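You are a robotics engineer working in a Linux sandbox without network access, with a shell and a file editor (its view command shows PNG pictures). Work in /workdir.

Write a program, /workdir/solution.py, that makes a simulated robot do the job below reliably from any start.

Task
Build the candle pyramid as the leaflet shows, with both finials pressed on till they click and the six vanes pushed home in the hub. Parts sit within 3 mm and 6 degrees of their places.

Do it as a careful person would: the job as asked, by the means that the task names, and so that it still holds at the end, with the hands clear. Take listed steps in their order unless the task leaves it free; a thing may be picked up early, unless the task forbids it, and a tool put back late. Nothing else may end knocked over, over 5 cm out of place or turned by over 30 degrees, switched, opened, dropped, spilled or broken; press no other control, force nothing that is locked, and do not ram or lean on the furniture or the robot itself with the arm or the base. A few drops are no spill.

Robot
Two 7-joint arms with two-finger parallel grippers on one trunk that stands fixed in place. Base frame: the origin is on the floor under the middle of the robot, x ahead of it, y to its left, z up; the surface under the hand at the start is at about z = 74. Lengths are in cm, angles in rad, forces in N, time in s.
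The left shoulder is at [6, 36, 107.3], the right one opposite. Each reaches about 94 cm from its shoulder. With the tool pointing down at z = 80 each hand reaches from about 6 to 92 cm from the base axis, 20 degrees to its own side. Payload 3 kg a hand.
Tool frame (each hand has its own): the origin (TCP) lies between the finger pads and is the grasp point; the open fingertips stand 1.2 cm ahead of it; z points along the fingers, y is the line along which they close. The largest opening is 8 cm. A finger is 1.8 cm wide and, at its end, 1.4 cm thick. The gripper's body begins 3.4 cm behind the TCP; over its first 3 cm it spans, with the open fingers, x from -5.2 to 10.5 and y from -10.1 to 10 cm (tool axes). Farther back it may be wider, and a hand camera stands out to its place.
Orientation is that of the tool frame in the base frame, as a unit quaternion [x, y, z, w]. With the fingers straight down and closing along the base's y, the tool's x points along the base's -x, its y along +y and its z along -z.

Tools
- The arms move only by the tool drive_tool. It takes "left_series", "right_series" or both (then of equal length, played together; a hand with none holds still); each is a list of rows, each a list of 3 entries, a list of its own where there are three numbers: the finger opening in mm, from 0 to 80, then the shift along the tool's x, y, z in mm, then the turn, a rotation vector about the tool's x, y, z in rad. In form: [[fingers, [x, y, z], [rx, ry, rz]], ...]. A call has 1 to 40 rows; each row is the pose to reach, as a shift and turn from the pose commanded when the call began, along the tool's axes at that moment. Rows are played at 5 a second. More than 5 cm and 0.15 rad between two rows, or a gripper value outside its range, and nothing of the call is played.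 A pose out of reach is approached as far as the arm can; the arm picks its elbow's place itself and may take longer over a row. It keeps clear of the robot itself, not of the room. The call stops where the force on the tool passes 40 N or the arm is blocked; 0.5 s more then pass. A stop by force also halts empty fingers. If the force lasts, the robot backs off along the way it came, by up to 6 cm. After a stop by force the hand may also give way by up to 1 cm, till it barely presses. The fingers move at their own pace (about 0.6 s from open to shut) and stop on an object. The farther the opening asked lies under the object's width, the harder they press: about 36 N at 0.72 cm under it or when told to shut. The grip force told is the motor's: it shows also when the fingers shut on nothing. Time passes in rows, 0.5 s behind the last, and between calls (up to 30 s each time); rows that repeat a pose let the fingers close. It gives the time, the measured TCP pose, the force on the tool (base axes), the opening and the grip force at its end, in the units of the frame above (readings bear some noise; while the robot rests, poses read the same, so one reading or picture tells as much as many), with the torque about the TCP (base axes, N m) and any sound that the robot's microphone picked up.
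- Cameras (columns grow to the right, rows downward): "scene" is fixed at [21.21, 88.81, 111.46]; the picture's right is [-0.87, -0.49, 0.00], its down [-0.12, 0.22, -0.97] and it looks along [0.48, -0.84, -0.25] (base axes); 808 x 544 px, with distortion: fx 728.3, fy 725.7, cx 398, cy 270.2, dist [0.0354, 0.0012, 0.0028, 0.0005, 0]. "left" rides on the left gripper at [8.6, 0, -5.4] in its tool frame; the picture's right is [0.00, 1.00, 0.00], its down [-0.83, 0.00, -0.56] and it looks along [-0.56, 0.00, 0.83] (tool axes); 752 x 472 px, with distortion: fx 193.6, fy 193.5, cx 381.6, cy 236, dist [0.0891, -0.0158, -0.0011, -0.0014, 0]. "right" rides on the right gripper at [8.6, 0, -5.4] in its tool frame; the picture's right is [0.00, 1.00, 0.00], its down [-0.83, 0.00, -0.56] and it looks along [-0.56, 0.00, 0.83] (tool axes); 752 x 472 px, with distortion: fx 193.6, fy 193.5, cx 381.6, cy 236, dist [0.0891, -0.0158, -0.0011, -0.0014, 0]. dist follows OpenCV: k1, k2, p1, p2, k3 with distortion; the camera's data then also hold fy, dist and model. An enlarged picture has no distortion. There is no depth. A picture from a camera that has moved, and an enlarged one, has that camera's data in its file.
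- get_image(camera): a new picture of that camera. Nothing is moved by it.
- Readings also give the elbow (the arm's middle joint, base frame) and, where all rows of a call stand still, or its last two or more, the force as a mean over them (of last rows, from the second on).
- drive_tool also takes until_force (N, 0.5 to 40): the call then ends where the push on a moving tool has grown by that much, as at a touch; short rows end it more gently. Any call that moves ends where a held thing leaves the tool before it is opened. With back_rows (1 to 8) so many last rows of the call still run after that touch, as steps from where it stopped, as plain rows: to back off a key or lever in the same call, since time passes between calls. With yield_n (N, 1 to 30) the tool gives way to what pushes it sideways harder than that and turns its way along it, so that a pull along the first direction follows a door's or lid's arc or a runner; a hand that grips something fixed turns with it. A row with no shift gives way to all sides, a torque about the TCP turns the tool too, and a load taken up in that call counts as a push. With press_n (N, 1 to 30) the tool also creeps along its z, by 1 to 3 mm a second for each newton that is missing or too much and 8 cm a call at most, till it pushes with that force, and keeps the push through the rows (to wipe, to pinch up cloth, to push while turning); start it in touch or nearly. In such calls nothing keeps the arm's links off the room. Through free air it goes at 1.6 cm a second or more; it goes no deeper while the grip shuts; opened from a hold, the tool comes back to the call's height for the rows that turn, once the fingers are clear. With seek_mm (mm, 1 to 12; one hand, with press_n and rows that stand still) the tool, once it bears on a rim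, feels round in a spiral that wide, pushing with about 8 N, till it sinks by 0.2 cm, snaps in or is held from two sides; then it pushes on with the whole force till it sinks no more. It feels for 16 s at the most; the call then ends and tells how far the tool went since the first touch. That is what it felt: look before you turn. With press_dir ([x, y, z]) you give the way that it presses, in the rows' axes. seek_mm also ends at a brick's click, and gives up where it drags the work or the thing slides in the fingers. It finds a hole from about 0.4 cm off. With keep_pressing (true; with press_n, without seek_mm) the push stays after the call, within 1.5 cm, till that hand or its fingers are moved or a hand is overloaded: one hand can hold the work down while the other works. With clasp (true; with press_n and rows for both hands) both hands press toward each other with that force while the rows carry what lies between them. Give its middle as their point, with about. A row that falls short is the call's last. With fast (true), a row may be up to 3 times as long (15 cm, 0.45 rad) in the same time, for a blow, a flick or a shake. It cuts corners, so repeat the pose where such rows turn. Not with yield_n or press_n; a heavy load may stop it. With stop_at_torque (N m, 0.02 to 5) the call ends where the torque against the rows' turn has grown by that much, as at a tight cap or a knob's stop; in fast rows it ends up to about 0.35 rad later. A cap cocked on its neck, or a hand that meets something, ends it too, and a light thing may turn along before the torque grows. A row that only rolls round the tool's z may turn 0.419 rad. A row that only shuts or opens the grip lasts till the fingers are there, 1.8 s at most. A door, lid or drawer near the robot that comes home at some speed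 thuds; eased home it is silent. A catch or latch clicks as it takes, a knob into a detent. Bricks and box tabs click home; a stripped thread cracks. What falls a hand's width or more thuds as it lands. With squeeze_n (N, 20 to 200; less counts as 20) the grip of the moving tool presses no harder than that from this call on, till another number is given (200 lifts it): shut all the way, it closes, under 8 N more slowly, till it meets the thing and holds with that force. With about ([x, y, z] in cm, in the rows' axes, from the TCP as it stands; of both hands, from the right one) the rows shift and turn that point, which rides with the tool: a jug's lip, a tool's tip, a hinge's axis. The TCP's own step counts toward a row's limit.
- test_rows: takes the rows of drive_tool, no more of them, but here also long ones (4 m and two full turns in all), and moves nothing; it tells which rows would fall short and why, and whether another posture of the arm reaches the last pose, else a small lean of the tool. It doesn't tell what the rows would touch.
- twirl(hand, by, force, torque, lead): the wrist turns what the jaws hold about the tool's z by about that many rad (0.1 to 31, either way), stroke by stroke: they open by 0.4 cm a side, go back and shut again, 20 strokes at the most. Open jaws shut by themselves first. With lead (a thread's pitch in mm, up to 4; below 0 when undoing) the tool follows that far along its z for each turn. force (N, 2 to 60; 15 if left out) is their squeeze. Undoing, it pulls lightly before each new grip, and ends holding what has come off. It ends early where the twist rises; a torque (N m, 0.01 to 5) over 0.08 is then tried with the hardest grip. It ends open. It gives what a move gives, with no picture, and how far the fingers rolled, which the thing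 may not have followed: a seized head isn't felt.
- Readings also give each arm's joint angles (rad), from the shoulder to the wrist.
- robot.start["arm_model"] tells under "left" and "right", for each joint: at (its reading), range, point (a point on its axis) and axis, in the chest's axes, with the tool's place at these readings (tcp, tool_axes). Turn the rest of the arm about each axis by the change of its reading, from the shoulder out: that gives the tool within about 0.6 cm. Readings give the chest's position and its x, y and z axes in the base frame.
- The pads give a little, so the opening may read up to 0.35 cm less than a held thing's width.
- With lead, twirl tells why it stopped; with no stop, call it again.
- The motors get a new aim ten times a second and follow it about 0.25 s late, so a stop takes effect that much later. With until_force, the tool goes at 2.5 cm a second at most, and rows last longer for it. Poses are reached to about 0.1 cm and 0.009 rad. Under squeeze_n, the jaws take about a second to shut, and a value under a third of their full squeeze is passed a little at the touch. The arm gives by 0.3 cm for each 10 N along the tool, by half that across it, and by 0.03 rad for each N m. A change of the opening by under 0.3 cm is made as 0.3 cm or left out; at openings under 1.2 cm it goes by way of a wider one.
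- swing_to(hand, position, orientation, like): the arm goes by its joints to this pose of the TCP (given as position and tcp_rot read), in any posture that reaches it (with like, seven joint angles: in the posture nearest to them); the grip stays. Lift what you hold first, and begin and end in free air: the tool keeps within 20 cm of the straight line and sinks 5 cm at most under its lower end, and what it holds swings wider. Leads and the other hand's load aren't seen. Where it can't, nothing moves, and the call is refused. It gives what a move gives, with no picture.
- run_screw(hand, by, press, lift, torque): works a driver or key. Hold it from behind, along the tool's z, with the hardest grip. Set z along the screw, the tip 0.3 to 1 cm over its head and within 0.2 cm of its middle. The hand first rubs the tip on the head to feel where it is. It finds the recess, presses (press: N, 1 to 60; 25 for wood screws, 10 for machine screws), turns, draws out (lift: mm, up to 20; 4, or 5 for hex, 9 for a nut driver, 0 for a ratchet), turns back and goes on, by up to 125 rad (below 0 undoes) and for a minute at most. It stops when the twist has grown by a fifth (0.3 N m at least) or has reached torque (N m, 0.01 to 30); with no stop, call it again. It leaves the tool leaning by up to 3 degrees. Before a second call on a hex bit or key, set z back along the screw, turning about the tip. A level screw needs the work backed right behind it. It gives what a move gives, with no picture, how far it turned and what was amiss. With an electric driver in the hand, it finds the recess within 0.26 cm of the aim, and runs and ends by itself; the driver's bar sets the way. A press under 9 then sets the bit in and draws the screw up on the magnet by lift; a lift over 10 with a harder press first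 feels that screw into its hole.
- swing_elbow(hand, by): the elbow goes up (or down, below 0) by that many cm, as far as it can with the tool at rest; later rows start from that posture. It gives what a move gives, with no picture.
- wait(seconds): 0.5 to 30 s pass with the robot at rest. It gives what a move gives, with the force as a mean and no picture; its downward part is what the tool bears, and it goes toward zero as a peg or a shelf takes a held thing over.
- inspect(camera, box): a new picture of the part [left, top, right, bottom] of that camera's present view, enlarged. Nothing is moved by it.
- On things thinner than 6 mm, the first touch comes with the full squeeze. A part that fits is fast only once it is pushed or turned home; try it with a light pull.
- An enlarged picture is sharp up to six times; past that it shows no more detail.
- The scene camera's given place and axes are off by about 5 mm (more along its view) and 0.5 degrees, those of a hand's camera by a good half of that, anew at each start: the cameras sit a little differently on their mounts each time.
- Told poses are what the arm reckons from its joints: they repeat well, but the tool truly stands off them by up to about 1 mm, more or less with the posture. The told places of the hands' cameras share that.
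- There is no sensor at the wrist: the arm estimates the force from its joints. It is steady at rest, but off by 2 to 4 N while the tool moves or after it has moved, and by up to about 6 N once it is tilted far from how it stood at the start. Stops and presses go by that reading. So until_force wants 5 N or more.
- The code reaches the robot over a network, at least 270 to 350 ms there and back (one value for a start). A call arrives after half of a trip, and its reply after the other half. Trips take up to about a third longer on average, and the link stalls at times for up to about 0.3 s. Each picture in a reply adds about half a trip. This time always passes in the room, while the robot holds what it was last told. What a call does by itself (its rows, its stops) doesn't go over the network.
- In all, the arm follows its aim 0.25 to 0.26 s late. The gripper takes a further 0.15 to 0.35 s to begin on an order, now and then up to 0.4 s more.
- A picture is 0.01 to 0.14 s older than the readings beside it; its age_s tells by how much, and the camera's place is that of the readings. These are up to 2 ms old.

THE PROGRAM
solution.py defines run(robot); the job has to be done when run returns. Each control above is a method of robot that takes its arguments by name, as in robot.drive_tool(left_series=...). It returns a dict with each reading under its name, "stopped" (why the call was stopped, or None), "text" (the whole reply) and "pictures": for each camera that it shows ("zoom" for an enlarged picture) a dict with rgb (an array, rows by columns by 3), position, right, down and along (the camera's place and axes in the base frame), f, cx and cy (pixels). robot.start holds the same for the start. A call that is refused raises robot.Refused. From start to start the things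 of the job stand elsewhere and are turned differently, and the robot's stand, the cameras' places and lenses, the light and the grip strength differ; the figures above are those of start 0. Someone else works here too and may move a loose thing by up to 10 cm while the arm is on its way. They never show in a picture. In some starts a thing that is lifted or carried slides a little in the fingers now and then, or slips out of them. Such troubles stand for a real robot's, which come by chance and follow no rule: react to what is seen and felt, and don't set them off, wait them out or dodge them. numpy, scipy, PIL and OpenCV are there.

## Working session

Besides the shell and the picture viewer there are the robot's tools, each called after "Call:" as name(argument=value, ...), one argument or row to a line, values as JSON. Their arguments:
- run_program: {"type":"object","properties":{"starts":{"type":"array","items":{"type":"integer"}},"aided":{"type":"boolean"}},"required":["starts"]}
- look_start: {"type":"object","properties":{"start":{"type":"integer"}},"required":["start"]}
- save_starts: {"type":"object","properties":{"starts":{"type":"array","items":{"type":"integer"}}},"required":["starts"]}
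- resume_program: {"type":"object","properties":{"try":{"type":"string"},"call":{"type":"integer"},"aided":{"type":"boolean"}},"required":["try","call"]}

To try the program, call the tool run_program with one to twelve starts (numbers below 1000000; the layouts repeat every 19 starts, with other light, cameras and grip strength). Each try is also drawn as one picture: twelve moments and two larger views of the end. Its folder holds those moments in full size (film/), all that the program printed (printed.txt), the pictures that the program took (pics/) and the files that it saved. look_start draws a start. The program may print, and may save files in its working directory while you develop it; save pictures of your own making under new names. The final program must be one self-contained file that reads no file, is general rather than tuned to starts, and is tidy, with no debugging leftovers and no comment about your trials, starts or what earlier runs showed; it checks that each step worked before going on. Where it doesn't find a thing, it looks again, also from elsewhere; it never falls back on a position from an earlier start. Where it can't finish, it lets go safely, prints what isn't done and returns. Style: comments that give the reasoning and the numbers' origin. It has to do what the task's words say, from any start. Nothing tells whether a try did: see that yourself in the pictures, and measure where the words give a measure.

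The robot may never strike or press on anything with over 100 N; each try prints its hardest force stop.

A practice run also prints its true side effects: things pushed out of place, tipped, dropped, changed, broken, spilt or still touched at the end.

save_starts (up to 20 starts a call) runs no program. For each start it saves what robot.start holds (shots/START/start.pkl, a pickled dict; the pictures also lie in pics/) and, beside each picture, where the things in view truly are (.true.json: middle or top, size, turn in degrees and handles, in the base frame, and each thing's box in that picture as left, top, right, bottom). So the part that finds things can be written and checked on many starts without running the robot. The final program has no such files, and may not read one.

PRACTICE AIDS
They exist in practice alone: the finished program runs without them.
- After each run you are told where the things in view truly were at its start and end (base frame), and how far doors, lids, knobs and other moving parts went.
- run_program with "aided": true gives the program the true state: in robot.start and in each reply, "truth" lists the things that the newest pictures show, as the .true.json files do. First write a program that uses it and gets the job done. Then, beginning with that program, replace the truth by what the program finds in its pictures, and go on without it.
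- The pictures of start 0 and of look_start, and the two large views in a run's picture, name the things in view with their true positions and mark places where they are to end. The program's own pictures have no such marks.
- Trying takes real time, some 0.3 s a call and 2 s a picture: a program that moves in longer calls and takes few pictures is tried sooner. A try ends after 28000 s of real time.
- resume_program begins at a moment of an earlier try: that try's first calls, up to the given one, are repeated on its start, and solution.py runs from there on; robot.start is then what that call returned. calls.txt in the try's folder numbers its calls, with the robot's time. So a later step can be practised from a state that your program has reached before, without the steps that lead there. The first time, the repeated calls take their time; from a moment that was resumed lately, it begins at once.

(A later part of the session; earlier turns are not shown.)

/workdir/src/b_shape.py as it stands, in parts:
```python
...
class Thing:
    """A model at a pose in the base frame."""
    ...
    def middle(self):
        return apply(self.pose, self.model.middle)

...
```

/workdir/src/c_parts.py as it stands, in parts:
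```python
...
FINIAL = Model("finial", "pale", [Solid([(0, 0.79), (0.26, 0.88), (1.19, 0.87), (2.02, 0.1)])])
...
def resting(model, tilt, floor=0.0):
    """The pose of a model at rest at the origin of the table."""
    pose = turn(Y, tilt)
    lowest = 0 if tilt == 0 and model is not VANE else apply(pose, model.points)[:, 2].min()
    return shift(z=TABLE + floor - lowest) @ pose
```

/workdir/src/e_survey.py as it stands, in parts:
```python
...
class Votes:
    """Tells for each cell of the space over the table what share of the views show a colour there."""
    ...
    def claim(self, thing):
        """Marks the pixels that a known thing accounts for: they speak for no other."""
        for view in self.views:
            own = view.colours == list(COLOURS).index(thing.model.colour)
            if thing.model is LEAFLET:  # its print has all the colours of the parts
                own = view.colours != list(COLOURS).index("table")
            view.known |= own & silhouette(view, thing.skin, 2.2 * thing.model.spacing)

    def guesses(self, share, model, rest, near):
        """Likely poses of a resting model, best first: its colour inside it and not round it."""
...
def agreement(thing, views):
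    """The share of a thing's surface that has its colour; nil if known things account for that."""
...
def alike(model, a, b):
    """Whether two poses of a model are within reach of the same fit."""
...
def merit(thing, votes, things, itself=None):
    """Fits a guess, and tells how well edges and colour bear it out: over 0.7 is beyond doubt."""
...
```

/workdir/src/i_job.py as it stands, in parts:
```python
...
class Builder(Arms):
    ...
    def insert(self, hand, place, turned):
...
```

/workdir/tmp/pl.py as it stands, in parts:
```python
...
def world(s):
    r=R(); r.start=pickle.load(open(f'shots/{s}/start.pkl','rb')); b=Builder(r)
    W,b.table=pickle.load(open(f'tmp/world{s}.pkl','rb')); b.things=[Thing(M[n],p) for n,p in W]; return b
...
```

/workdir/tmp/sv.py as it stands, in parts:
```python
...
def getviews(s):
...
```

```bash
cd /workdir; export OMP_NUM_THREADS=1; cat tmp/r2.py | head -70; cat tmp/svall.sh; cat > tmp/t2.py <<'E'
import sys; sys.path.insert(0,'/workdir/tmp')
from pl import *
from sv import getviews
for s in map(int,sys.argv[1:]):
    b=world(s); views,_=getviews(s); votes=Votes(views); things=[t for t in b.things if t.model is not FINIAL]
    for t in things: votes.claim(t)
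    share=votes.share('pale'); out=[]; tried=[]
    for pose in votes.guesses(share,FINIAL,resting(FINIAL,0),None):
        if any(alike(FINIAL,pose,o) for o in tried) or len(tried)>5: continue
        tried.append(pose); t=Thing(FINIAL,pose); m=merit(t,votes,things); out.append(f'{t.middle[:2].round().astype(int)}{m:.2f}/{agreement(t,views):.2f}')
    print(s,b.table.round().tolist(),*out,flush=True)
E
(python3 tmp/t2.py 0 1 2 3 4 5 6 7 8 > tmp/o1.txt & python3 tmp/t2.py 9 10 12 13 14 15 16 17 18 > tmp/o2.txt; wait); cat tmp/o1.txt tmp/o2.txt
```

```text
import base64 as _b64
_ST=_pk.loads(_b64.b64decode(b'gASVricAAAAAAAB9lCiMBnRoaW5nc5RdlCiMB2xlYWZsZXSUjBZudW1weS5fY29yZS5tdWx0aWFycmF5lIwMX3JlY29uc3RydWN0lJOUjAVudW1weZSMB25kYXJyYXmUk5RLAIWUQwFilIeUUpQoSwFLBEsEhpRoB4wFZHR5cGWUk5SMAmY4lImIh5RSlChLA4wBPJROTk5K/////0r/////SwB0lGKJQ4B5TbdHMf/vP7mgnGvFqSY/72io2qvAjD8aL7NURmBYQFqkKc+dTyS/k644Qv7/7z+V0TWf0/VUv434WNloiTrApSGI+sfAjL/OM5A9LOxUPw66XZgv/+8/3bTHSSmBUkAAAAAAAAAAAAAAAAAAAAAAAAAAAAAAAAAAAAAAAADwP5R0lGJOh5SMBGJhc2WUaAZoCUsAhZRoC4eUUpQoSwFLBEsEhpRoE4lDgEaFYhbX1OU/8U9Whndl57+j7XYUZ7Y/P8JmLcRi1klA6LT70XVl5z+kFR+b0tTlPwJxUlMiEGG/bbmUTXH5178n2PF1v4pTP4emnNgRFF0/sGeONPv/7z+caEaE4YJSQAAAAAAAAAAAAAAAAAAAAAAAAAAAAAAAAAAAAAAAAPA/lHSUYk6HlIwGY2FuZGxllGgGaAlLAIWUaAuHlFKUKEsBSwRLBIaUaBOJQ4Bz2YUAZrrqv/WVM6F4mOG/JMoNeqNSW7/xZZfGYmJJQOy+ebp8mOE/KiZPT2W66r+q+KpyPdJRv4RFrLZJvhtAgx/nZWILSr9gs5ChuuhdvyTA3df7/+8/6LAniWMdU0AAAAAAAAAAAAAAAAAAAAAAAAAAAAAAAAAAAAAAAADwP5R0lGJLAYeUaCFoBmgJSwCFlGgLh5RSlChLAUsESwSGlGgTiUOAfaM/BsXF7z8/3EC5F3e+v9Tw5aevvF8/VfSnXRwURkCsy1K7J3e+PwElUJfIxe8/MQVeJFs0Ob+g56ZsgFF+vy9rv577wl6/0ZdfVgMRRD/Q1w3p+//vP87KFiANIVNAAAAAAAAAAAAAAAAAAAAAAAAAAAAAAAAAAAAAAAAA8D+UdJRiSwGHlGghaAZoCUsAhZRoC4eUUpQoSwFLBEsEhpRoE4lDgJc8J4iNwuU/ftHT8Hp257//SerIlbnlPmyip2oyQ0pAfpjO4Gd25z9Yo3a0e8LlP4RTswZYb3S/umSnrRT+HsBFQQPkmuhtPyuYvx2M2ms/nhOL5uX/7z902bxSFyBTQAAAAAAAAAAAAAAAAAAAAAAAAAAAAAAAAAAAAAAAAPA/lHSUYksBh5RoIWgGaAlLAIWUaAuHlFKUKEsBSwRLBIaUaBOJQ4BkOrfsbTLjv8kI/qEomum/8zz3P6WyXz+Xk5Il8o1NQOp0WAMqmuk/ZjCh/3Ey4795vpYK26JDv7oWZ1Rkduu/UYPuEvTeWj8lRMN2dHhTPyj/2bL7/+8/cwCYvxwhU0AAAAAAAAAAAAAAAAAAAAAAAAAAAAAAAAAAAAAAAADwP5R0lGJLAYeUjAR0cmVllGgGaAlLAIWUaAuHlFKUKEsBSwRLBIaUaBCMAmY4lImIh5RSlChLA2gUTk5OSv////9K/////0sAdJRiiUOAcKR0JYE3679FR26UKdTgP4XRjv7L6Hi/6g24xG59SUBCyProBtTgv2F7VJSuN+u/VGyzz9skcb9Njcx9tNEMwM9Xi4HcM36/gF0Pn0W2N78T4YXZxv/vP2obx+xNUlNAAAAAAAAAAAAAAAAAAAAAAAAAAAAAAAAAAAAA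AAAA8D+UdJRiSw+HlGg+aAZoCUsAhZRoC4eUUpQoSwFLBEsEhpRoRYlDgDWJw8A+5NO/uiD1F0dq7j8WZlOTwSctP54jzqMnektAgQhoGUdq7r+yIRznPuTTvw9sZaHOgSM/8LgMnqcz4j8pUrTLQporP3RmzAn/pSW/dtLF7P//7z9Qi6H3Q1JTQAAAAAAAAAAAAAAAAAAAAAAAAAAAAAAAAAAAAAAAAPA/lHSUYksPh5RoPmgGaAlLAIWUaAuHlFKUKEsBSwRLBIaUaEWJQ4CQXyRlO7XXvwpTH9Uwue2/7xfbXepCWz+qz0nCnZlIQDH822ctue0/hNfjKUe1178jskzefp9fv2JKinhwb/0/T+KtjGi8Yz/7vLXVDzdLP3tLzDD5/+8/ItUBXQZSU0AAAAAAAAAAAAAAAAAAAAAAAAAAAAAAAAAAAAAAAADwP5R0lGJLD4eUjAhjcm9zc2JhcpRoBmgJSwCFlGgLh5RSlChLAUsESwSGlGgTiUOAKrr7evXX5b/PIzFQjmLnP4jJPIreeja/Z/E+JS/dSUAbZFmwiGLnv0ClMZ7y1+W/qvLo1FbmY78hAPQkBl3Yv3jKOhPjdWC/sOiHZYgPV789Pmmw+f/vP+3GLXZlvFVAAAAAAAAAAAAAAAAAAAAAAAAAAAAAAAAAAAAAAAAA8D+UdJRiSwGHlIwDaHVilGgGaAlLAIWUaAuHlFKUKEsBSwRLBIaUaEWJQ4A3sv84oMLmPxfcaURofua/xvJDO5VtST+9YVMIAOBJQEQ0CdlofuY/PrEjg6DC5j8uBNGPctwgv99lASgg1te/G5/uH+g+Pr+rLV9OUN9EP1FK6Vn//+8/Bn5fJvKjVkAAAAAAAAAAAAAAAAAAAAAAAAAAAAAAAAAAAAAAAADwP5R0lGJLD4eUjARwb3N0lGgGaAlLAIWUaAuHlFKUKEsBSwRLBIaUaEWJQ4B1blzFDh6qP9aP/nFI9e+/KYPKdiIobT9prhxsezdMQA1LvjBV9e8/B3dch1oeqj84G3SRrudBP/mBjr6G4RJAS2rGfcDUR78QZMAM9uNsP9j+Xmfy/+8/vo9gd/zJUkAAAAAAAAAAAAAAAAAAAAAAAAAAAAAAAAAAAAAAAADwP5R0lGJLAYeUaGhoBmgJSwCFlGgLh5RSlChLAUsESwSGlGhFiUOAhYKLezDX77+6XWqH5oK5P/uxcD4r+WY/Ok39/TF3R0AhU7Ari4K5v5b3Kp411++/tplz0VmKYD/UcwdxSSsWwKZ7YmnagWg/i6/5vmpWXD+3wI168//vP8veKcxixlJAAAAAAAAAAAAAAAAAAAAAAAAAAAAAAAAAAAAAAAAA8D+UdJRiSwGHlIwLY2FuZGxlIHJhY2uUaAZoCUsAhZRoC4eUUpQoSwFLBEsEhpRoE4lDgJlZNAb//+8/7hgRE+fGJz9KLzb9vwtPv19RxhijeU1AVjU+RDW0J7/CMmGa///vP67bUoNTRUM/7pbcVoR3OUAWOWG0pAxPPzCMaPjiQ0O/8msysv7/7z/3SWoSwH5SQAAAAAAAAAAAAAAAAAAAAAAAAAAAAAAAAAAAAAAAAPA/lHSUYk6HlIwJcG9zdCByYWNrlGgGaAlLAIWUaAuHlFKUKEsBSwRLBIaUaBOJQ4Bu6WZawv/vPxSA12VnmkE/NejfLCxUf7/a+8a4P1xSQApgE2M7QkG/zOUouf3/7z89dT0vEoxWP/ICimwD8DlAGyGMZfBUfz96i1UwAXtWv/OSe6vA/+8/HOFRnrp/UkAAAAAAAAAAAAAAAAAAAAAAAAAAAAAAAAAAAAAAAADwP5R0lGJOh5SMCXR1cm50YWJsZZRoBmgJSwCFlGgLh5RSlChLAUsESwSGlGhFiUOA0HElJOg8zb86ty9UbCfvP6nfVfKttP8+0VMTVNveSUCR5acZaSfvv2eZWKXkPM2/CxImTAJCXb8WTm0zFIfXvyRCXaUFX1y/nBt+ZmOpPL/4dLun/P/vPwHaMI110lJAAAAAAAAAAAAAAAAAAAAAAAAAAAAAAAAAAAAAAAAA8D+UdJRiSwGHlIwEdmFuZZRoBmgJSwCFlGgLh5RSlChLAUsESwSGlGgTiUOAKOmdO/z/7z8WmUVfSkAzPzEYuo/mrV4/d0mZupLoSkBceWT5FtY3v0CNl98++u8/IzzeW7cvoz/XYEcYYHxFwCMaOLg2el6/d6zk88svo7/c5j5VO/rvPwOKvTWv1VJAAAAAAAAAAAAAAAAAAAAAAAAAAAAAAAAAAAAAAAAA8D+UdJRiToeUaI9oBmgJSwCFlGgLh5RSlChLAUsESwSGlGgTiUOAuQrewPv/7z8PDcMN4+5CP6m6FTJelV8/LXsyt+rnSkCPFjS9bFhCv2ayUSGl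/+8/6cgji8kHg7+spBxuavsxwDff1WaJq1+/SYBGKjYHgz8h3OaPof/vPwuTYSJp1VJAAAAAAAAAAAAAAAAAAAAAAAAAAAAAAAAAAAAAAAAA8D+UdJRiToeUaI9oBmgJSwCFlGgLh5RSlChLAUsESwSGlGgTiUOAUg1Jztz/7z/pYuXOZlotv80w6YJItnc/g5jX7UvnSkCbYttOnnciPzVh1EEo/+8/sMwpuctfjT92ijZcUH1AwIPh1N4GuXe/pqxg8T1fjb/uSPshBf/vPwpVNYRu1VJAAAAAAAAAAAAAAAAAAAAAAAAAAAAAAAAAAAAAAAAA8D+UdJRiToeUaI9oBmgJSwCFlGgLh5RSlChLAUsESwSGlGgTiUOA4mAsquz/7z+42XHE97tZv6GRkYquXnA/kV9N+uvnSkD0baxj3OVYPx/xPEZT/+8/4MIuDn4Zij/Ij5wSI/s7wJP0KGhTc3C/Rt+9Ij8Wir/GvEbyRP/vPwyCOcEW1FJAAAAAAAAAAAAAAAAAAAAAAAAAAAAAAAAAAAAAAAAA8D+UdJRiToeUaI9oBmgJSwCFlGgLh5RSlChLAUsESwSGlGgTiUOA+IhfVvH/7z+M47ctkwRov1o/dBmsA2M/8VJQQ6PnSkAGUAptcBhoP2o0i2fl/+8/YjTh6Ja+cL/x1dxAF/w2wO6j15956mK/6JEN4LfFcD+WH73T6P/vP51aQ32j1FJAAAAAAAAAAAAAAAAAAAAAAAAAAAAAAAAAAAAAAAAA8D+UdJRiToeUaI9oBmgJSwCFlGgLh5RSlChLAUsESwSGlGgTiUOAmfGXhwnh7z9uy1PQhzi2P6l0VbGx1Wo/RNS8UMkHS0Al7l+r3jm2v1MAi47h4O8/qSTMCnmGez/Ff01A/8hCwHVYRk5U9GW/1RaIEA6WfL+OvR1lxf/vP++P8mLf01JAAAAAAAAAAAAAAAAAAAAAAAAAAAAAAAAAAAAAAAAA8D+UdJRiToeUjAp2YW5lIHJhaWxzlGgGaAlLAIWUaAuHlFKUKEsBSwRLBIaUaBOJQ4C5YUDQ/v/vP1l59mtrHkg/e6kHtTsqSb+eMQq3k5pNQLd/TzrFI0i/zbQctf7/7z8ylQ/v1DdLv+ZwVaFNaT/A/Qb3wBklST+0rDjgkjxLP6WKeaj+/+8/pfjZoZZ/UkAAAAAAAAAAAAAAAAAAAAAAAAAAAAAAAAAAAAAAAADwP5R0lGJOh5SMBmZpbmlhbJRoBmgJSwCFlGgLh5RSlChLAUsESwSGlGhFiUOAATfAQ0PU5T9zfZGO72Xnv6QVSmxLNG0/Z8uJzKdGTEBKWI0G8WXnP1X2rm1S1OU/9ENCBEQaVj/HBBhrogUTQDkTCs27AGy/2es5XGWhWz8b6ObD8P/vPyWw4Hm7E1ZAAAAAAAAAAAAAAAAAAAAAAAAAAAAAAAAAAAAAAAAA8D+UdJRiSwuHlGjCaAZoCUsAhZRoC4eUUpQoSwFLBEsEhpRoRYlDgEmWKgsOdLM/kBn/Vjbo779GfexFW1t0PwSdTZnPfEdANvS4aUbo7z9naOuE+XSzP0lUZMiLG2Y/aw5YNL38FcCA4BewRiNpv/3EuQM7dXM/FqmEdt7/7z+E4XStwRNWQAAAAAAAAAAAAAAAAAAAAAAAAAAAAAAAAAAAAAAAAPA/lHSUYksMh5RljAV0YWJsZZRoBmgJSwCFlGgLh5RSlChLAUsCSwKGlGgTiUMgAAAAAACAOEAAAAAAAABPwAAAAAAAAFpAAAAAAACATUCUdJRijAVtb3VudJR9lCiMBGxlZnSUaAZoCUsAhZRoC4eUUpQoSwFLBEsEhpRoE4lDgHr3Ayt/mVG/C/94YeN76r8GRhxPCPbhvzD/ynGE8CBAYcvDsP3/7z+aKOAKnPtXv0GQp0djBzA/ijGnuH2w2z/ews8cE8dQv3+VNXYG9uG/bmlUxOR76j99lzmBOiUVwAAAAAAAAAAAAAAAAAAAAAAAAAAAAAAAAAAAAAAAAPA/lHSUYowFcmlnaHSUaAZoCUsAhZRoC4eUUpQoSwFLBEsEhpRoE4lDgEBxJEFWlVe/wkkvjlB86r8zufiYZfXhvzf+A7GYwSBAoW8crfj/7z85IaI6E/Njv2M0Epk70lA/5z4qpn8Tsb+JwMJOMyhiv+UwX2Ne9eG/p3dK2FF86j/65gI9NKQVwAAAAAAAAAAAAAAAAAAAAAAAAAAAAAAAAAAAAAAAAPA/lHSUYnWMBm9mZnNldJR9lCho2mgGaAlLAIWUaAuHlFKUKEsBSwRLBIaUaBOJQ4DftdLi/v/vP0H0RZ84CUy/hvT3tkvVQr8AboEIMRyov0EBN0pt/ks/hn+1/vn/7z/q1GPw+E9ivwDojkJdiaS/KqfublPlQj91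zd2x8E5iP2p282n6/+8/AEDU9C5ph78AAAAAAAAAAAAAAAAAAAAAAAAAAAAAAAAAAAAAAADwP5R0lGJo4WgGaAlLAIWUaAuHlFKUKEsBSwRLBIaUaEWJQ4AFDjfi/v/vP7u+fUOPjQ6/pUsb/dDgUL8AGEYkIdCvv2DMeytW4g4/jXUomv//7z/Pzw9bQRdEPwC0Lm17l6i/NKYIaqrgUD90tcv4whdEvyJUN37+/+8/ADz2FVYnt78AAAAAAAAAAAAAAAAAAAAAAAAAAAAAAAAAAAAAAADwP5R0lGJ1jAdvcGVuaW5nlH2UKGjaR0AFANqUWscQaOFHQBozMzMzMzN1jARsb2FklH2UjAhyZWFkaW5nc5R9lCiMB3N0b3BwZWSUTowEdGV4dJRYMgMAAHRpbWU6IDY5NS42CmxlZnRfcG9zaXRpb246IFszNi4wMiwgMzMuOTksIDEwOC4wXQpsZWZ0X3RjcF9yb3Q6IFswLjAsIDEuMCwgMC4wMDEsIDAuMF0KbGVmdF9mdF9mb3JjZTogWy0wLjMsIDAuMywgLTAuMl0KbGVmdF9mdF90b3JxdWU6IFstMC4wOSwgMC4wLCAwLjExXQpsZWZ0X2Zpbmdlcl9nYXA6IDIuNTcKbGVmdF9maW5nZXJfZm9yY2U6IDAuMQpsZWZ0X2pvaW50IGFuZ2xlczogWzAuMDY2LCAtMC44MjIsIDAuMCwgMi43NjMsIC0wLjAwMiwgMS4yMDEsIDAuMDY2XQpsZWZ0X2VsYm93OiBbLTExLjUsIDM3LjIsIDEzNC45XQpyaWdodF9wb3NpdGlvbjogWzUxLjY3LCAtMC40NCwgOTUuODZdCnJpZ2h0X3RjcF9yb3Q6IFstMC41MzcsIDAuODQ0LCAtMC4wMDIsIC0wLjAwN10KcmlnaHRfZnRfZm9yY2U6IFstMC45LCAyLjQsIDAuMF0KcmlnaHRfZnRfdG9ycXVlOiBbLTAuMDYsIC0wLjIxLCAtMC4wNV0KcmlnaHRfZmluZ2VyX2dhcDogNi41MwpyaWdodF9maW5nZXJfZm9yY2U6IDAuMQpyaWdodF9qb2ludCBhbmdsZXM6IFswLjYxOCwgMC4yMywgMC4wNDUsIDIuMDcsIC0wLjAxNywgMC44NTUsIC0wLjQ1OV0KcmlnaHRfZWxib3c6IFsxOC4yMSwgLTI2Ljc5LCAxMzYuMl0KcmlnaHQgam9pbnRzIGFsbG93IGEgdHVybiBhYm91dCB0aGUgdG9vbCdzIHogb2Y6IFsyLjYxOCwgLTMuMzE2XQpjaGVzdCBwb3NpdGlvbjogWzAuMDEsIDAuMCwgMTA3LjNdCmNoZXN0IGF4ZXM6IFtbMS4wLCAwLjAsIC0wLjAwMDFdLCBbMC4wLCAxLjAsIDAuMF0sIFswLjAwMDEsIDAuMCwgMS4wXV0Kc3RvcHMgc28gZmFyOiAxLCB0aGUgaGFyZGVzdCBhdCA0MCBOlIwEdGltZZRHQIW8zMzMzM2MDWxlZnRfcG9zaXRpb26UXZQoR0BCAo9cKPXDR0BA/rhR64UfR0BbAAAAAAAAZYwMbGVmdF90Y3Bfcm90lF2UKEcAAAAAAAAAAEc/8AAAAAAAAEc/UGJN0vGp/EcAAAAAAAAAAGWMDWxlZnRfZnRfZm9yY2WUXZQoR7/TMzMzMzMzRz/TMzMzMzMzR7/JmZmZmZmaZYwObGVmdF9mdF90b3JxdWWUXZQoR7+3Cj1wo9cKRwAAAAAAAAAARz+8KPXCj1wpZYwPbGVmdF9maW5nZXJfZ2FwlEdABI9cKPXCj4wRbGVmdF9maW5nZXJfZm9yY2WURz+5mZmZmZmajBFsZWZ0X2pvaW50IGFuZ2xlc5RdlChHP7DlYEGJN0xHv+pN0vGp++dHAAAAAAAAAABHQAYan752yLRHv2BiTdLxqfxHP/M3S8an755HP7DlYEGJN0xljApsZWZ0X2VsYm93lF2UKEfAJwAAAAAAAEdAQpmZmZmZmkdAYNzMzMzMzWWMDnJpZ2h0X3Bvc2l0aW9ulF2UKEdASdXCj1wo9ke/3Cj1wo9cKUdAV/cKPXCj12WMDXJpZ2h0X3RjcF9yb3SUXZQoR7/hLxqfvnbJRz/rAgxJul41R79gYk3S8an8R798rAgxJul5ZYwOcmlnaHRfZnRfZm9yY2WUXZQoR7/szMzMzMzNR0ADMzMzMzMzRwAAAAAAAAAAZYwPcmlnaHRfZnRfdG9ycXVllF2UKEe/rrhR64UeuEe/yuFHrhR64Ue/qZmZmZmZmmWMEHJpZ2h0X2Zpbmdlcl9nYXCUR0AaHrhR64UfjBJyaWdodF9maW5nZXJfZm9yY2WURz+5mZmZmZmajBJyaWdodF9qb2ludCBhbmds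ZXOUXZQoRz/jxqfvnbItRz/NcKPXCj1xRz+nCj1wo9cKR0AAj1wo9cKPR7+RaHKwIMScRz/rXCj1wo9cR7/dYEGJN0vHZYwLcmlnaHRfZWxib3eUXZQoR0AyNcKPXCj2R8A6yj1wo9cKR0BhBmZmZmZmZYwOY2hlc3QgcG9zaXRpb26UXZQoRz+EeuFHrhR7RwAAAAAAAAAAR0Ba0zMzMzMzZYwKY2hlc3QgYXhlc5RdlChdlChHP/AAAAAAAABHAAAAAAAAAABHvxo24uscQy1lXZQoRwAAAAAAAAAARz/wAAAAAAAARwAAAAAAAAAAZV2UKEc/Gjbi6xxDLUcAAAAAAAAAAEc/8AAAAAAAAGVljAlhcm1fbW9kZWyUfZQojARsZWZ0lH2UKIwCYXSUXZQoRz/EBEKE384xR7+2kFfReC04Rz+0dvKlpGnXR0ABQlruYx+KRz+COinHeaa1Rz/xIod+5OJtRz/Nx3mmtQsPZYwFcmFuZ2WUXZQoXZQoR8AG5hKDkELZR0AG5hKDkELZZV2UKEe/+6Vlf7aZhUc/+6Vlf7aZhWVdlChHwAbmEoOQQtlHQAbmEoOQQtllXZQoRz+6zu4PPLPlR0AIS4J/oaDPZV2UKEfABuYSg5BC2UdABuYSg5BC2WVdlChHv+JuQ6p5u65HQAj+PRzBAOdlXZQoR8ANLpJPIn0DR0AAnZK3/givZWWMBXBvaW50lF2UKF2UKEdAGAAAAAAAAEdAQgAAAAAAAEcAAAAAAAAAAGVdlChHQBgAAAAAAABHQEIAAAAAAABHAAAAAAAAAABlXZQoR0AKAAAAAAAAR0BCNwo9cKPXR0A/euFHrhR7ZV2UKEdAJnrhR64Ue0dAQUFHrhR64UdAQBmZmZmZmmVdlChHQEfwo9cKPXFHQDnHrhR64UhHQDUUeuFHrhRlXZQoR0BH8KPXCj1xR0A5x64UeuFIR0A1FHrhR64UZV2UKEdATDrhR64Ue0dAN8AAAAAAAEdAJMeuFHrhSGVljARheGlzlF2UKF2UKEcAAAAAAAAAAEcAAAAAAAAAAEe/8AAAAAAAAGVdlChHP8Pt+kP+XJJHP++cDr7fpEBHAAAAAAAAAABlXZQoRz+2RaHKwIMSR7+MDr7fpD/mR7/v4A0bcXWOZV2UKEc/ze0ojOcDsEc/7x0U47zTW0c/fKwIMSbpeWVdlChHv+tZs9B8hLZHP8nbItDlYEJHP96cd5prULFlXZQoRz/NY4hllK9PRz/vJUYKpkwwR79KNuLrHEMtZV2UKEe/UGJN0vGp/Ec/UGJN0vGp/Ec/8AAAAAAAAGVljAZzbGlkZXOUXZQoiYmJiYmJiWWMA3RjcJRdlChHQEw8KPXCj1xHQDe9cKPXCj1HP9j1wo9cKPZljAl0b29sX2F4ZXOUXZQoXZQoR7/wAAAAAAAAR79Nfb9If8uSR79QYk3S8an8ZV2UKEe/TX2/SH/Lkkc/8AAAAAAAAEe/UGJN0vGp/GVdlChHP1BiTdLxqfxHv1BiTdLxqfxHv/AAAAAAAABlZXWMBXJpZ2h0lH2UKGonAQAAXZQoRz+4+bExZdOZR7+owVTJhfBvRz+xbQkX1rZbR0ABaa1Cw8nvRz9vdRBNVR1pRz/wNTUAksz3Rz/E+lj3Ehq1ZWopAQAAXZQoXZQoR8AG5hKDkELZR0AG5hKDkELZZV2UKEe/+6Vlf7aZhUc/+6Vlf7aZhWVdlChHwAbmEoOQQtlHQAbmEoOQQtllXZQoRz+6zu4PPLPlR0AIS4J/oaDPZV2UKEfABuYSg5BC2UdABuYSg5BC2WVdlChHv+JuQ6p5u65HQAj+PRzBAOdlXZQoR8ANLpJPIn0DR0AAnZK3/givZWVqMgEAAF2UKF2UKEdAGAAAAAAAAEfAQgAAAAAAAEcAAAAAAAAAAGVdlChHQBgAAAAAAABHwEIAAAAAAABHAAAAAAAAAABlXZQoR0AR64UeuFHsR8BCEzMzMzMzR0A/j1wo9cKPZV2UKEdAKThR64UeuEfAQWUeuFHrhUdAP/XCj1wo9mVdlChHQEiHrhR64UhHwDzAAAAAAABHQDKj1wo9cKRlXZQoR0BIh64UeuFIR8A8wAAAAAAAR0Ayo9cKPXCkZV2UKEdATN64UeuFH0fAO09cKPXCj0dAH8KPXCj1w2VlajsBAABdlChdlChHAAAAAAAAAABHAAAAAAAAAABHP/AAAAAAAABlXZQoR7+47zTWoWHlRz/v2K2rn1WbRwAAAAAAAAAAZV2UKEe/qKCQLeANG0e/c0BOpKjBVUc/7/YraufVZ2VdlChHv8UYKpkwvg5HP++PxQSBbwBHv2sImgJ1JUZlXZQoRz/qylenhsInRz/BrULDye7MR7/g7mMfigkDZV2UKEe/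xNNahYeT3kc/75ML4N7SiUcAAAAAAAAAAGVdlChHPyo24uscQy1HAAAAAAAAAABHv/AAAAAAAABlZWpEAQAAXZQoiYmJiYmJiWVqRgEAAF2UKEdATOAAAAAAAEfAO09cKPXCj0fAAHrhR64Ue2VqSAEAAF2UKF2UKEe/8AAAAAAAAEc/M6kqMFUyYUe/Kjbi6xxDLWVdlChHPzOpKjBVMmFHP/AAAAAAAABHAAAAAAAAAABlXZQoRz8qNuLrHEMtRwAAAAAAAAAAR7/wAAAAAAAAZWV1dYwPbGVmdF9tZWFuIGZvcmNllF2UKEe/2uFHrhR64Uc/09cKPXCj10e/xwo9cKPXCmWMEHJpZ2h0X21lYW4gZm9yY2WUXZQoR7/nCj1wo9cKRz/x64UeuFHsRz/fXCj1wo9cZYwubGVmdCBqb2ludHMgYWxsb3cgYSB0dXJuIGFib3V0IHRoZSB0b29sJ3MgeiBvZpRdlChHQAOLQ5WBBiVHwA64UeuFHrhljC9yaWdodCBqb2ludHMgYWxsb3cgYSB0dXJuIGFib3V0IHRoZSB0b29sJ3MgeiBvZpRdlChHQATxqfvnbItHwAqHKwIMSbpljAxzdG9wcyBzbyBmYXKUjBYxLCB0aGUgaGFyZGVzdCBhdCA0MCBOlIwcc3RvcHBlZCBpbiByb3cgMiAobGVmdCBoYW5kKZSMgXRoZSBmb3JjZSBvbiB0aGUgdG9vbCBwYXNzZWQgaXRzIGxpbWl0IGF0IDQwIE4gKHRoZSByZWFkaW5ncyBhcmUgZnJvbSBhZnRlciB0aGUgc3RvcCk7IHRoZSBjb21tYW5kZWQgcG9zZSBpcyBub3cgdGhlIG1lYXN1cmVkIG9uZZSMBWhlYXJklIwEc25hcJR1dX2UKIwEbGVmdJR9lCiMCHBvc2l0aW9ulGgGaAlLAIWUaAuHlFKUKEsBSwOFlGgQjAJmOJSJiIeUUpQoSwNoFE5OTkr/////Sv////9LAHSUYolDGFK4HoXrEUxAzczMzMxMLEB7FK5H4QpaQJR0lGKMBXJpZ2h0lGgGaAlLAIWUaAuHlFKUKEsBSwOFlGqGAQAAiUMYrthfdk8eZr8AAAAAAADwP/yp8dJNYkC/lHSUYowEZG93bpRoBmgJSwCFlGgLh5RSlChLAUsDhZRqhgEAAIlDGPKwUGuad+o/exSuR+F6ZD94nKIjufzhP5R0lGKMBWFsb25nlGgGaAlLAIWUaAuHlFKUKEsBSwOFlGqGAQAAiUMYeJyiI7n84T8vbqMBvAVSP/KwUGuad+q/lHSUYowBZpRHQGgzMzMzMzOMAmN4lEdAd9mZmZmZmowCY3mUR0BtgAAAAAAAjAJmeZRHQGgwAAAAAACMBGRpc3SUaAZoCUsAhZRoC4eUUpQoSwFLBYWUaoYBAACJQyhz1xLyQc+2P3ZxGw3gLZC/L26jAbwFUr/HuriNBvBWvwAAAAAAAAAAlHSUYowFbW9kZWyUjAZyYWRpYWyUjAVhZ2Vfc5RHP6iTdLxqfvp1jAVyaWdodJR9lCiMCHBvc2l0aW9ulGgGaAlLAIWUaAuHlFKUKEsBSwOFlGgQjAJmOJSJiIeUUpQoSwNoFE5OTkr/////Sv////9LAHSUYolDGKRwPQrXA0FA16NwPQoXPsCamZmZmSlaQJR0lGKMBXJpZ2h0lGgGaAlLAIWUaAuHlFKUKEsBSwOFlGq2AQAAiUMYYTJVMCqpUz8AAAAAAADwPy1DHOviNhq/lHSUYowEZG93bpRoBmgJSwCFlGgLh5RSlChLAUsDhZRqtgEAAIlDGF1txf6ye+o/kst/SL99Tb9n1edqK/bhP5R0lGKMBWFsb25nlGgGaAlLAIWUaAuHlFKUKEsBSwOFlGq2AQAAiUMYZ9Xnaiv24T8tQxzr4jZKv11txf6ye+q/lHSUYmqfAQAAR0BoMzMzMzMzjAJjeJRHQHfZmZmZmZqMAmN5lEdAbYAAAAAAAIwCZnmUR0BoMAAAAAAAjARkaXN0lGgGaAlLAIWUaAuHlFKUKEsBSwWFlGq2AQAAiUMoc9cS8kHPtj92cRsN4C2Qvy9uowG8BVK/x7q4jQbwVr8AAAAAAAAAAJR0lGKMBW1vZGVslIwGcmFkaWFslIwFYWdlX3OURz+haHKwIMScdXWGlC4='))
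_i1=Arms.__init__
def _init2(self,robot):
    _i1(self,robot); st,lens=_ST; M={m.name:m for m in list(KIT)+list(FIXTURES)}
    self.lens=lens; self.things=[Thing(M[n],p) for n,p,_ in st['things']]
    for t,(_,_,i) in zip(self.things,st['things']): t.seat=None if i is None else self.things[i]
    self.table,self.mount,self.opening=st['table'],st['mount'],st['opening']
    self.readings={**st['readings'],**self.readings}
Arms.__init__=_init2
def _truth(self, hand):
    r = self.robot.inspect(camera=hand, box=[0, 0, 752, 472]); t = r.get("truth"); t = t["things"] if isinstance(t, dict) else t
    return [(x["name"][-6:], x["centre"], x["yaw"], x["tilt"]) for x in t if x["name"] in ("fan hub", "candle pyramid base") or x["name"] == "fan vane" and x["centre"][2] > 85]
def _insert(self, hand, place, turned):
    part = self.load[hand][0]
    for y, z in ((0, .07), (0, -.07), (0, .14), (0, -.14), (.2, 0), (0, .22), (0, 0)):
        off = shift(0, y, z)
        self.aim(hand, place, off, place.depth + 0.25)
        note("before", y, z, difference(place.pose, part.pose), _truth(self, hand))
        r = self.drive(hand, straight(self.tool(hand), self.holding(hand, place.above(0.7, off)), 0.15), until_force=8)
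        note("after", _truth(self, hand), r)
        if y or z: self.move(hand, self.holding(hand, place.above(place.depth + 0.5)), 0.3)
    r = self.drive(hand, straight(self.tool(hand), self.holding(hand, place.above(-0.2)), 0.15), until_force=8)
    note("home", _truth(self, hand), r); self.let_go(hand); note("free", _truth(self, hand))
    raise Trouble("test over")
Builder.insert = _insert
def _fit(self, hub):
    self.park("right")
    place = min([on(hub, VANE, s) for s in SLOTS], key=lambda p: abs(bearing(p.pose[:3, 0]) + 75))
    self.carry([min(self.loose(VANE), key=lambda vane: norm(vane.middle - hub.middle))], place, ["right"])
Builder.fit_vane = _fit
export OMP_NUM_THREADS=1; cd /workdir
python3 tmp/sv.py 0 1 2 3 4 5 6 7 8 > tmp/o1.txt 2>&1 & python3 tmp/sv.py 9 10 12 13 14 15 16 17 18 > tmp/o2.txt 2>&1; wait; cat tmp/o1.txt tmp/o2.txt | cut -c1-330
0 [[30.0, -62.0], [108.0, 59.0]] [50 -7]0.69/0.87 [ 48 -43]0.65/0.78
1 [[34.0, -57.0], [113.0, 64.0]] [ 55 -42]0.81/0.85 [ 82 -22]0.60/0.75 [96 -7]0.53/0.92
2 [[20.0, -62.0], [99.0, 59.0]] [ 44 -27]0.52/0.83 [ 40 -29]0.52/0.82
3 [[24.0, -62.0], [104.0, 59.0]] [71 -5]0.70/0.89 [79 -6]0.89/0.89
4 [[34.0, -62.0], [114.0, 59.0]] [ 73 -50]0.68/0.88 [ 83 -34]0.57/0.74 [ 67 -16]0.00/0.00
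5 [[20.0, -57.0], [99.0, 64.0]] [59 14]0.79/0.95 [ 65 -25]0.80/0.89
6 [[25.0, -57.0], [104.0, 64.0]] [ 46 -27]0.62/0.89 [ 71 -19]0.65/0.86
7 [[34.0, -67.0], [113.0, 54.0]] [ 89 -30]0.52/0.68 [ 88 -18]0.58/0.67
8 [[24.0, -56.0], [104.0, 64.0]] [ 67 -30]0.86/0.78 [ 70 -38]0.54/0.75
9 [[24.0, -57.0], [104.0, 64.0]] [50 -8]0.78/0.88 [ 71 -27]0.67/0.77
10 [[24.0, -57.0], [104.0, 64.0]] [ 71 -10]0.74/0.84 [85  4]0.76/0.81
12 [[24.0, -67.0], [104.0, 54.0]] [ 43 -21]0.72/0.86 [ 67 -29]0.74/0.85 [ 57 -22]0.59/0.92 [ 61 -22]0.58/0.98
13 [[20.0, -62.0], [98.0, 59.0]] [ 44 -27]0.78/0.89 [ 62 -35]0.74/0.81
14 [[30.0, -57.0], [108.0, 64.0]] [49  4]0.68/0.83 [82 -4]0.66/0.82
15 [[20.0, -57.0], [98.0, 64.0]] [ 61 -31]0.76/0.81 [ 66 -24]0.77/0.76
16 [[20.0, -57.0], [98.0, 64.0]] [ 62 -26]0.92/0.84 [ 67 -43]0.78/0.89
17 [[24.0, -57.0], [104.0, 64.0]] [74 -4]0.51/0.87 [ 70 -25]0.68/0.79
18 [[20.0, -58.0], [98.0, 64.0]] [ 41 -11]0.55/0.83 [ 61 -37]0.79/0.83 [ 53 -40]0.60/0.00
```

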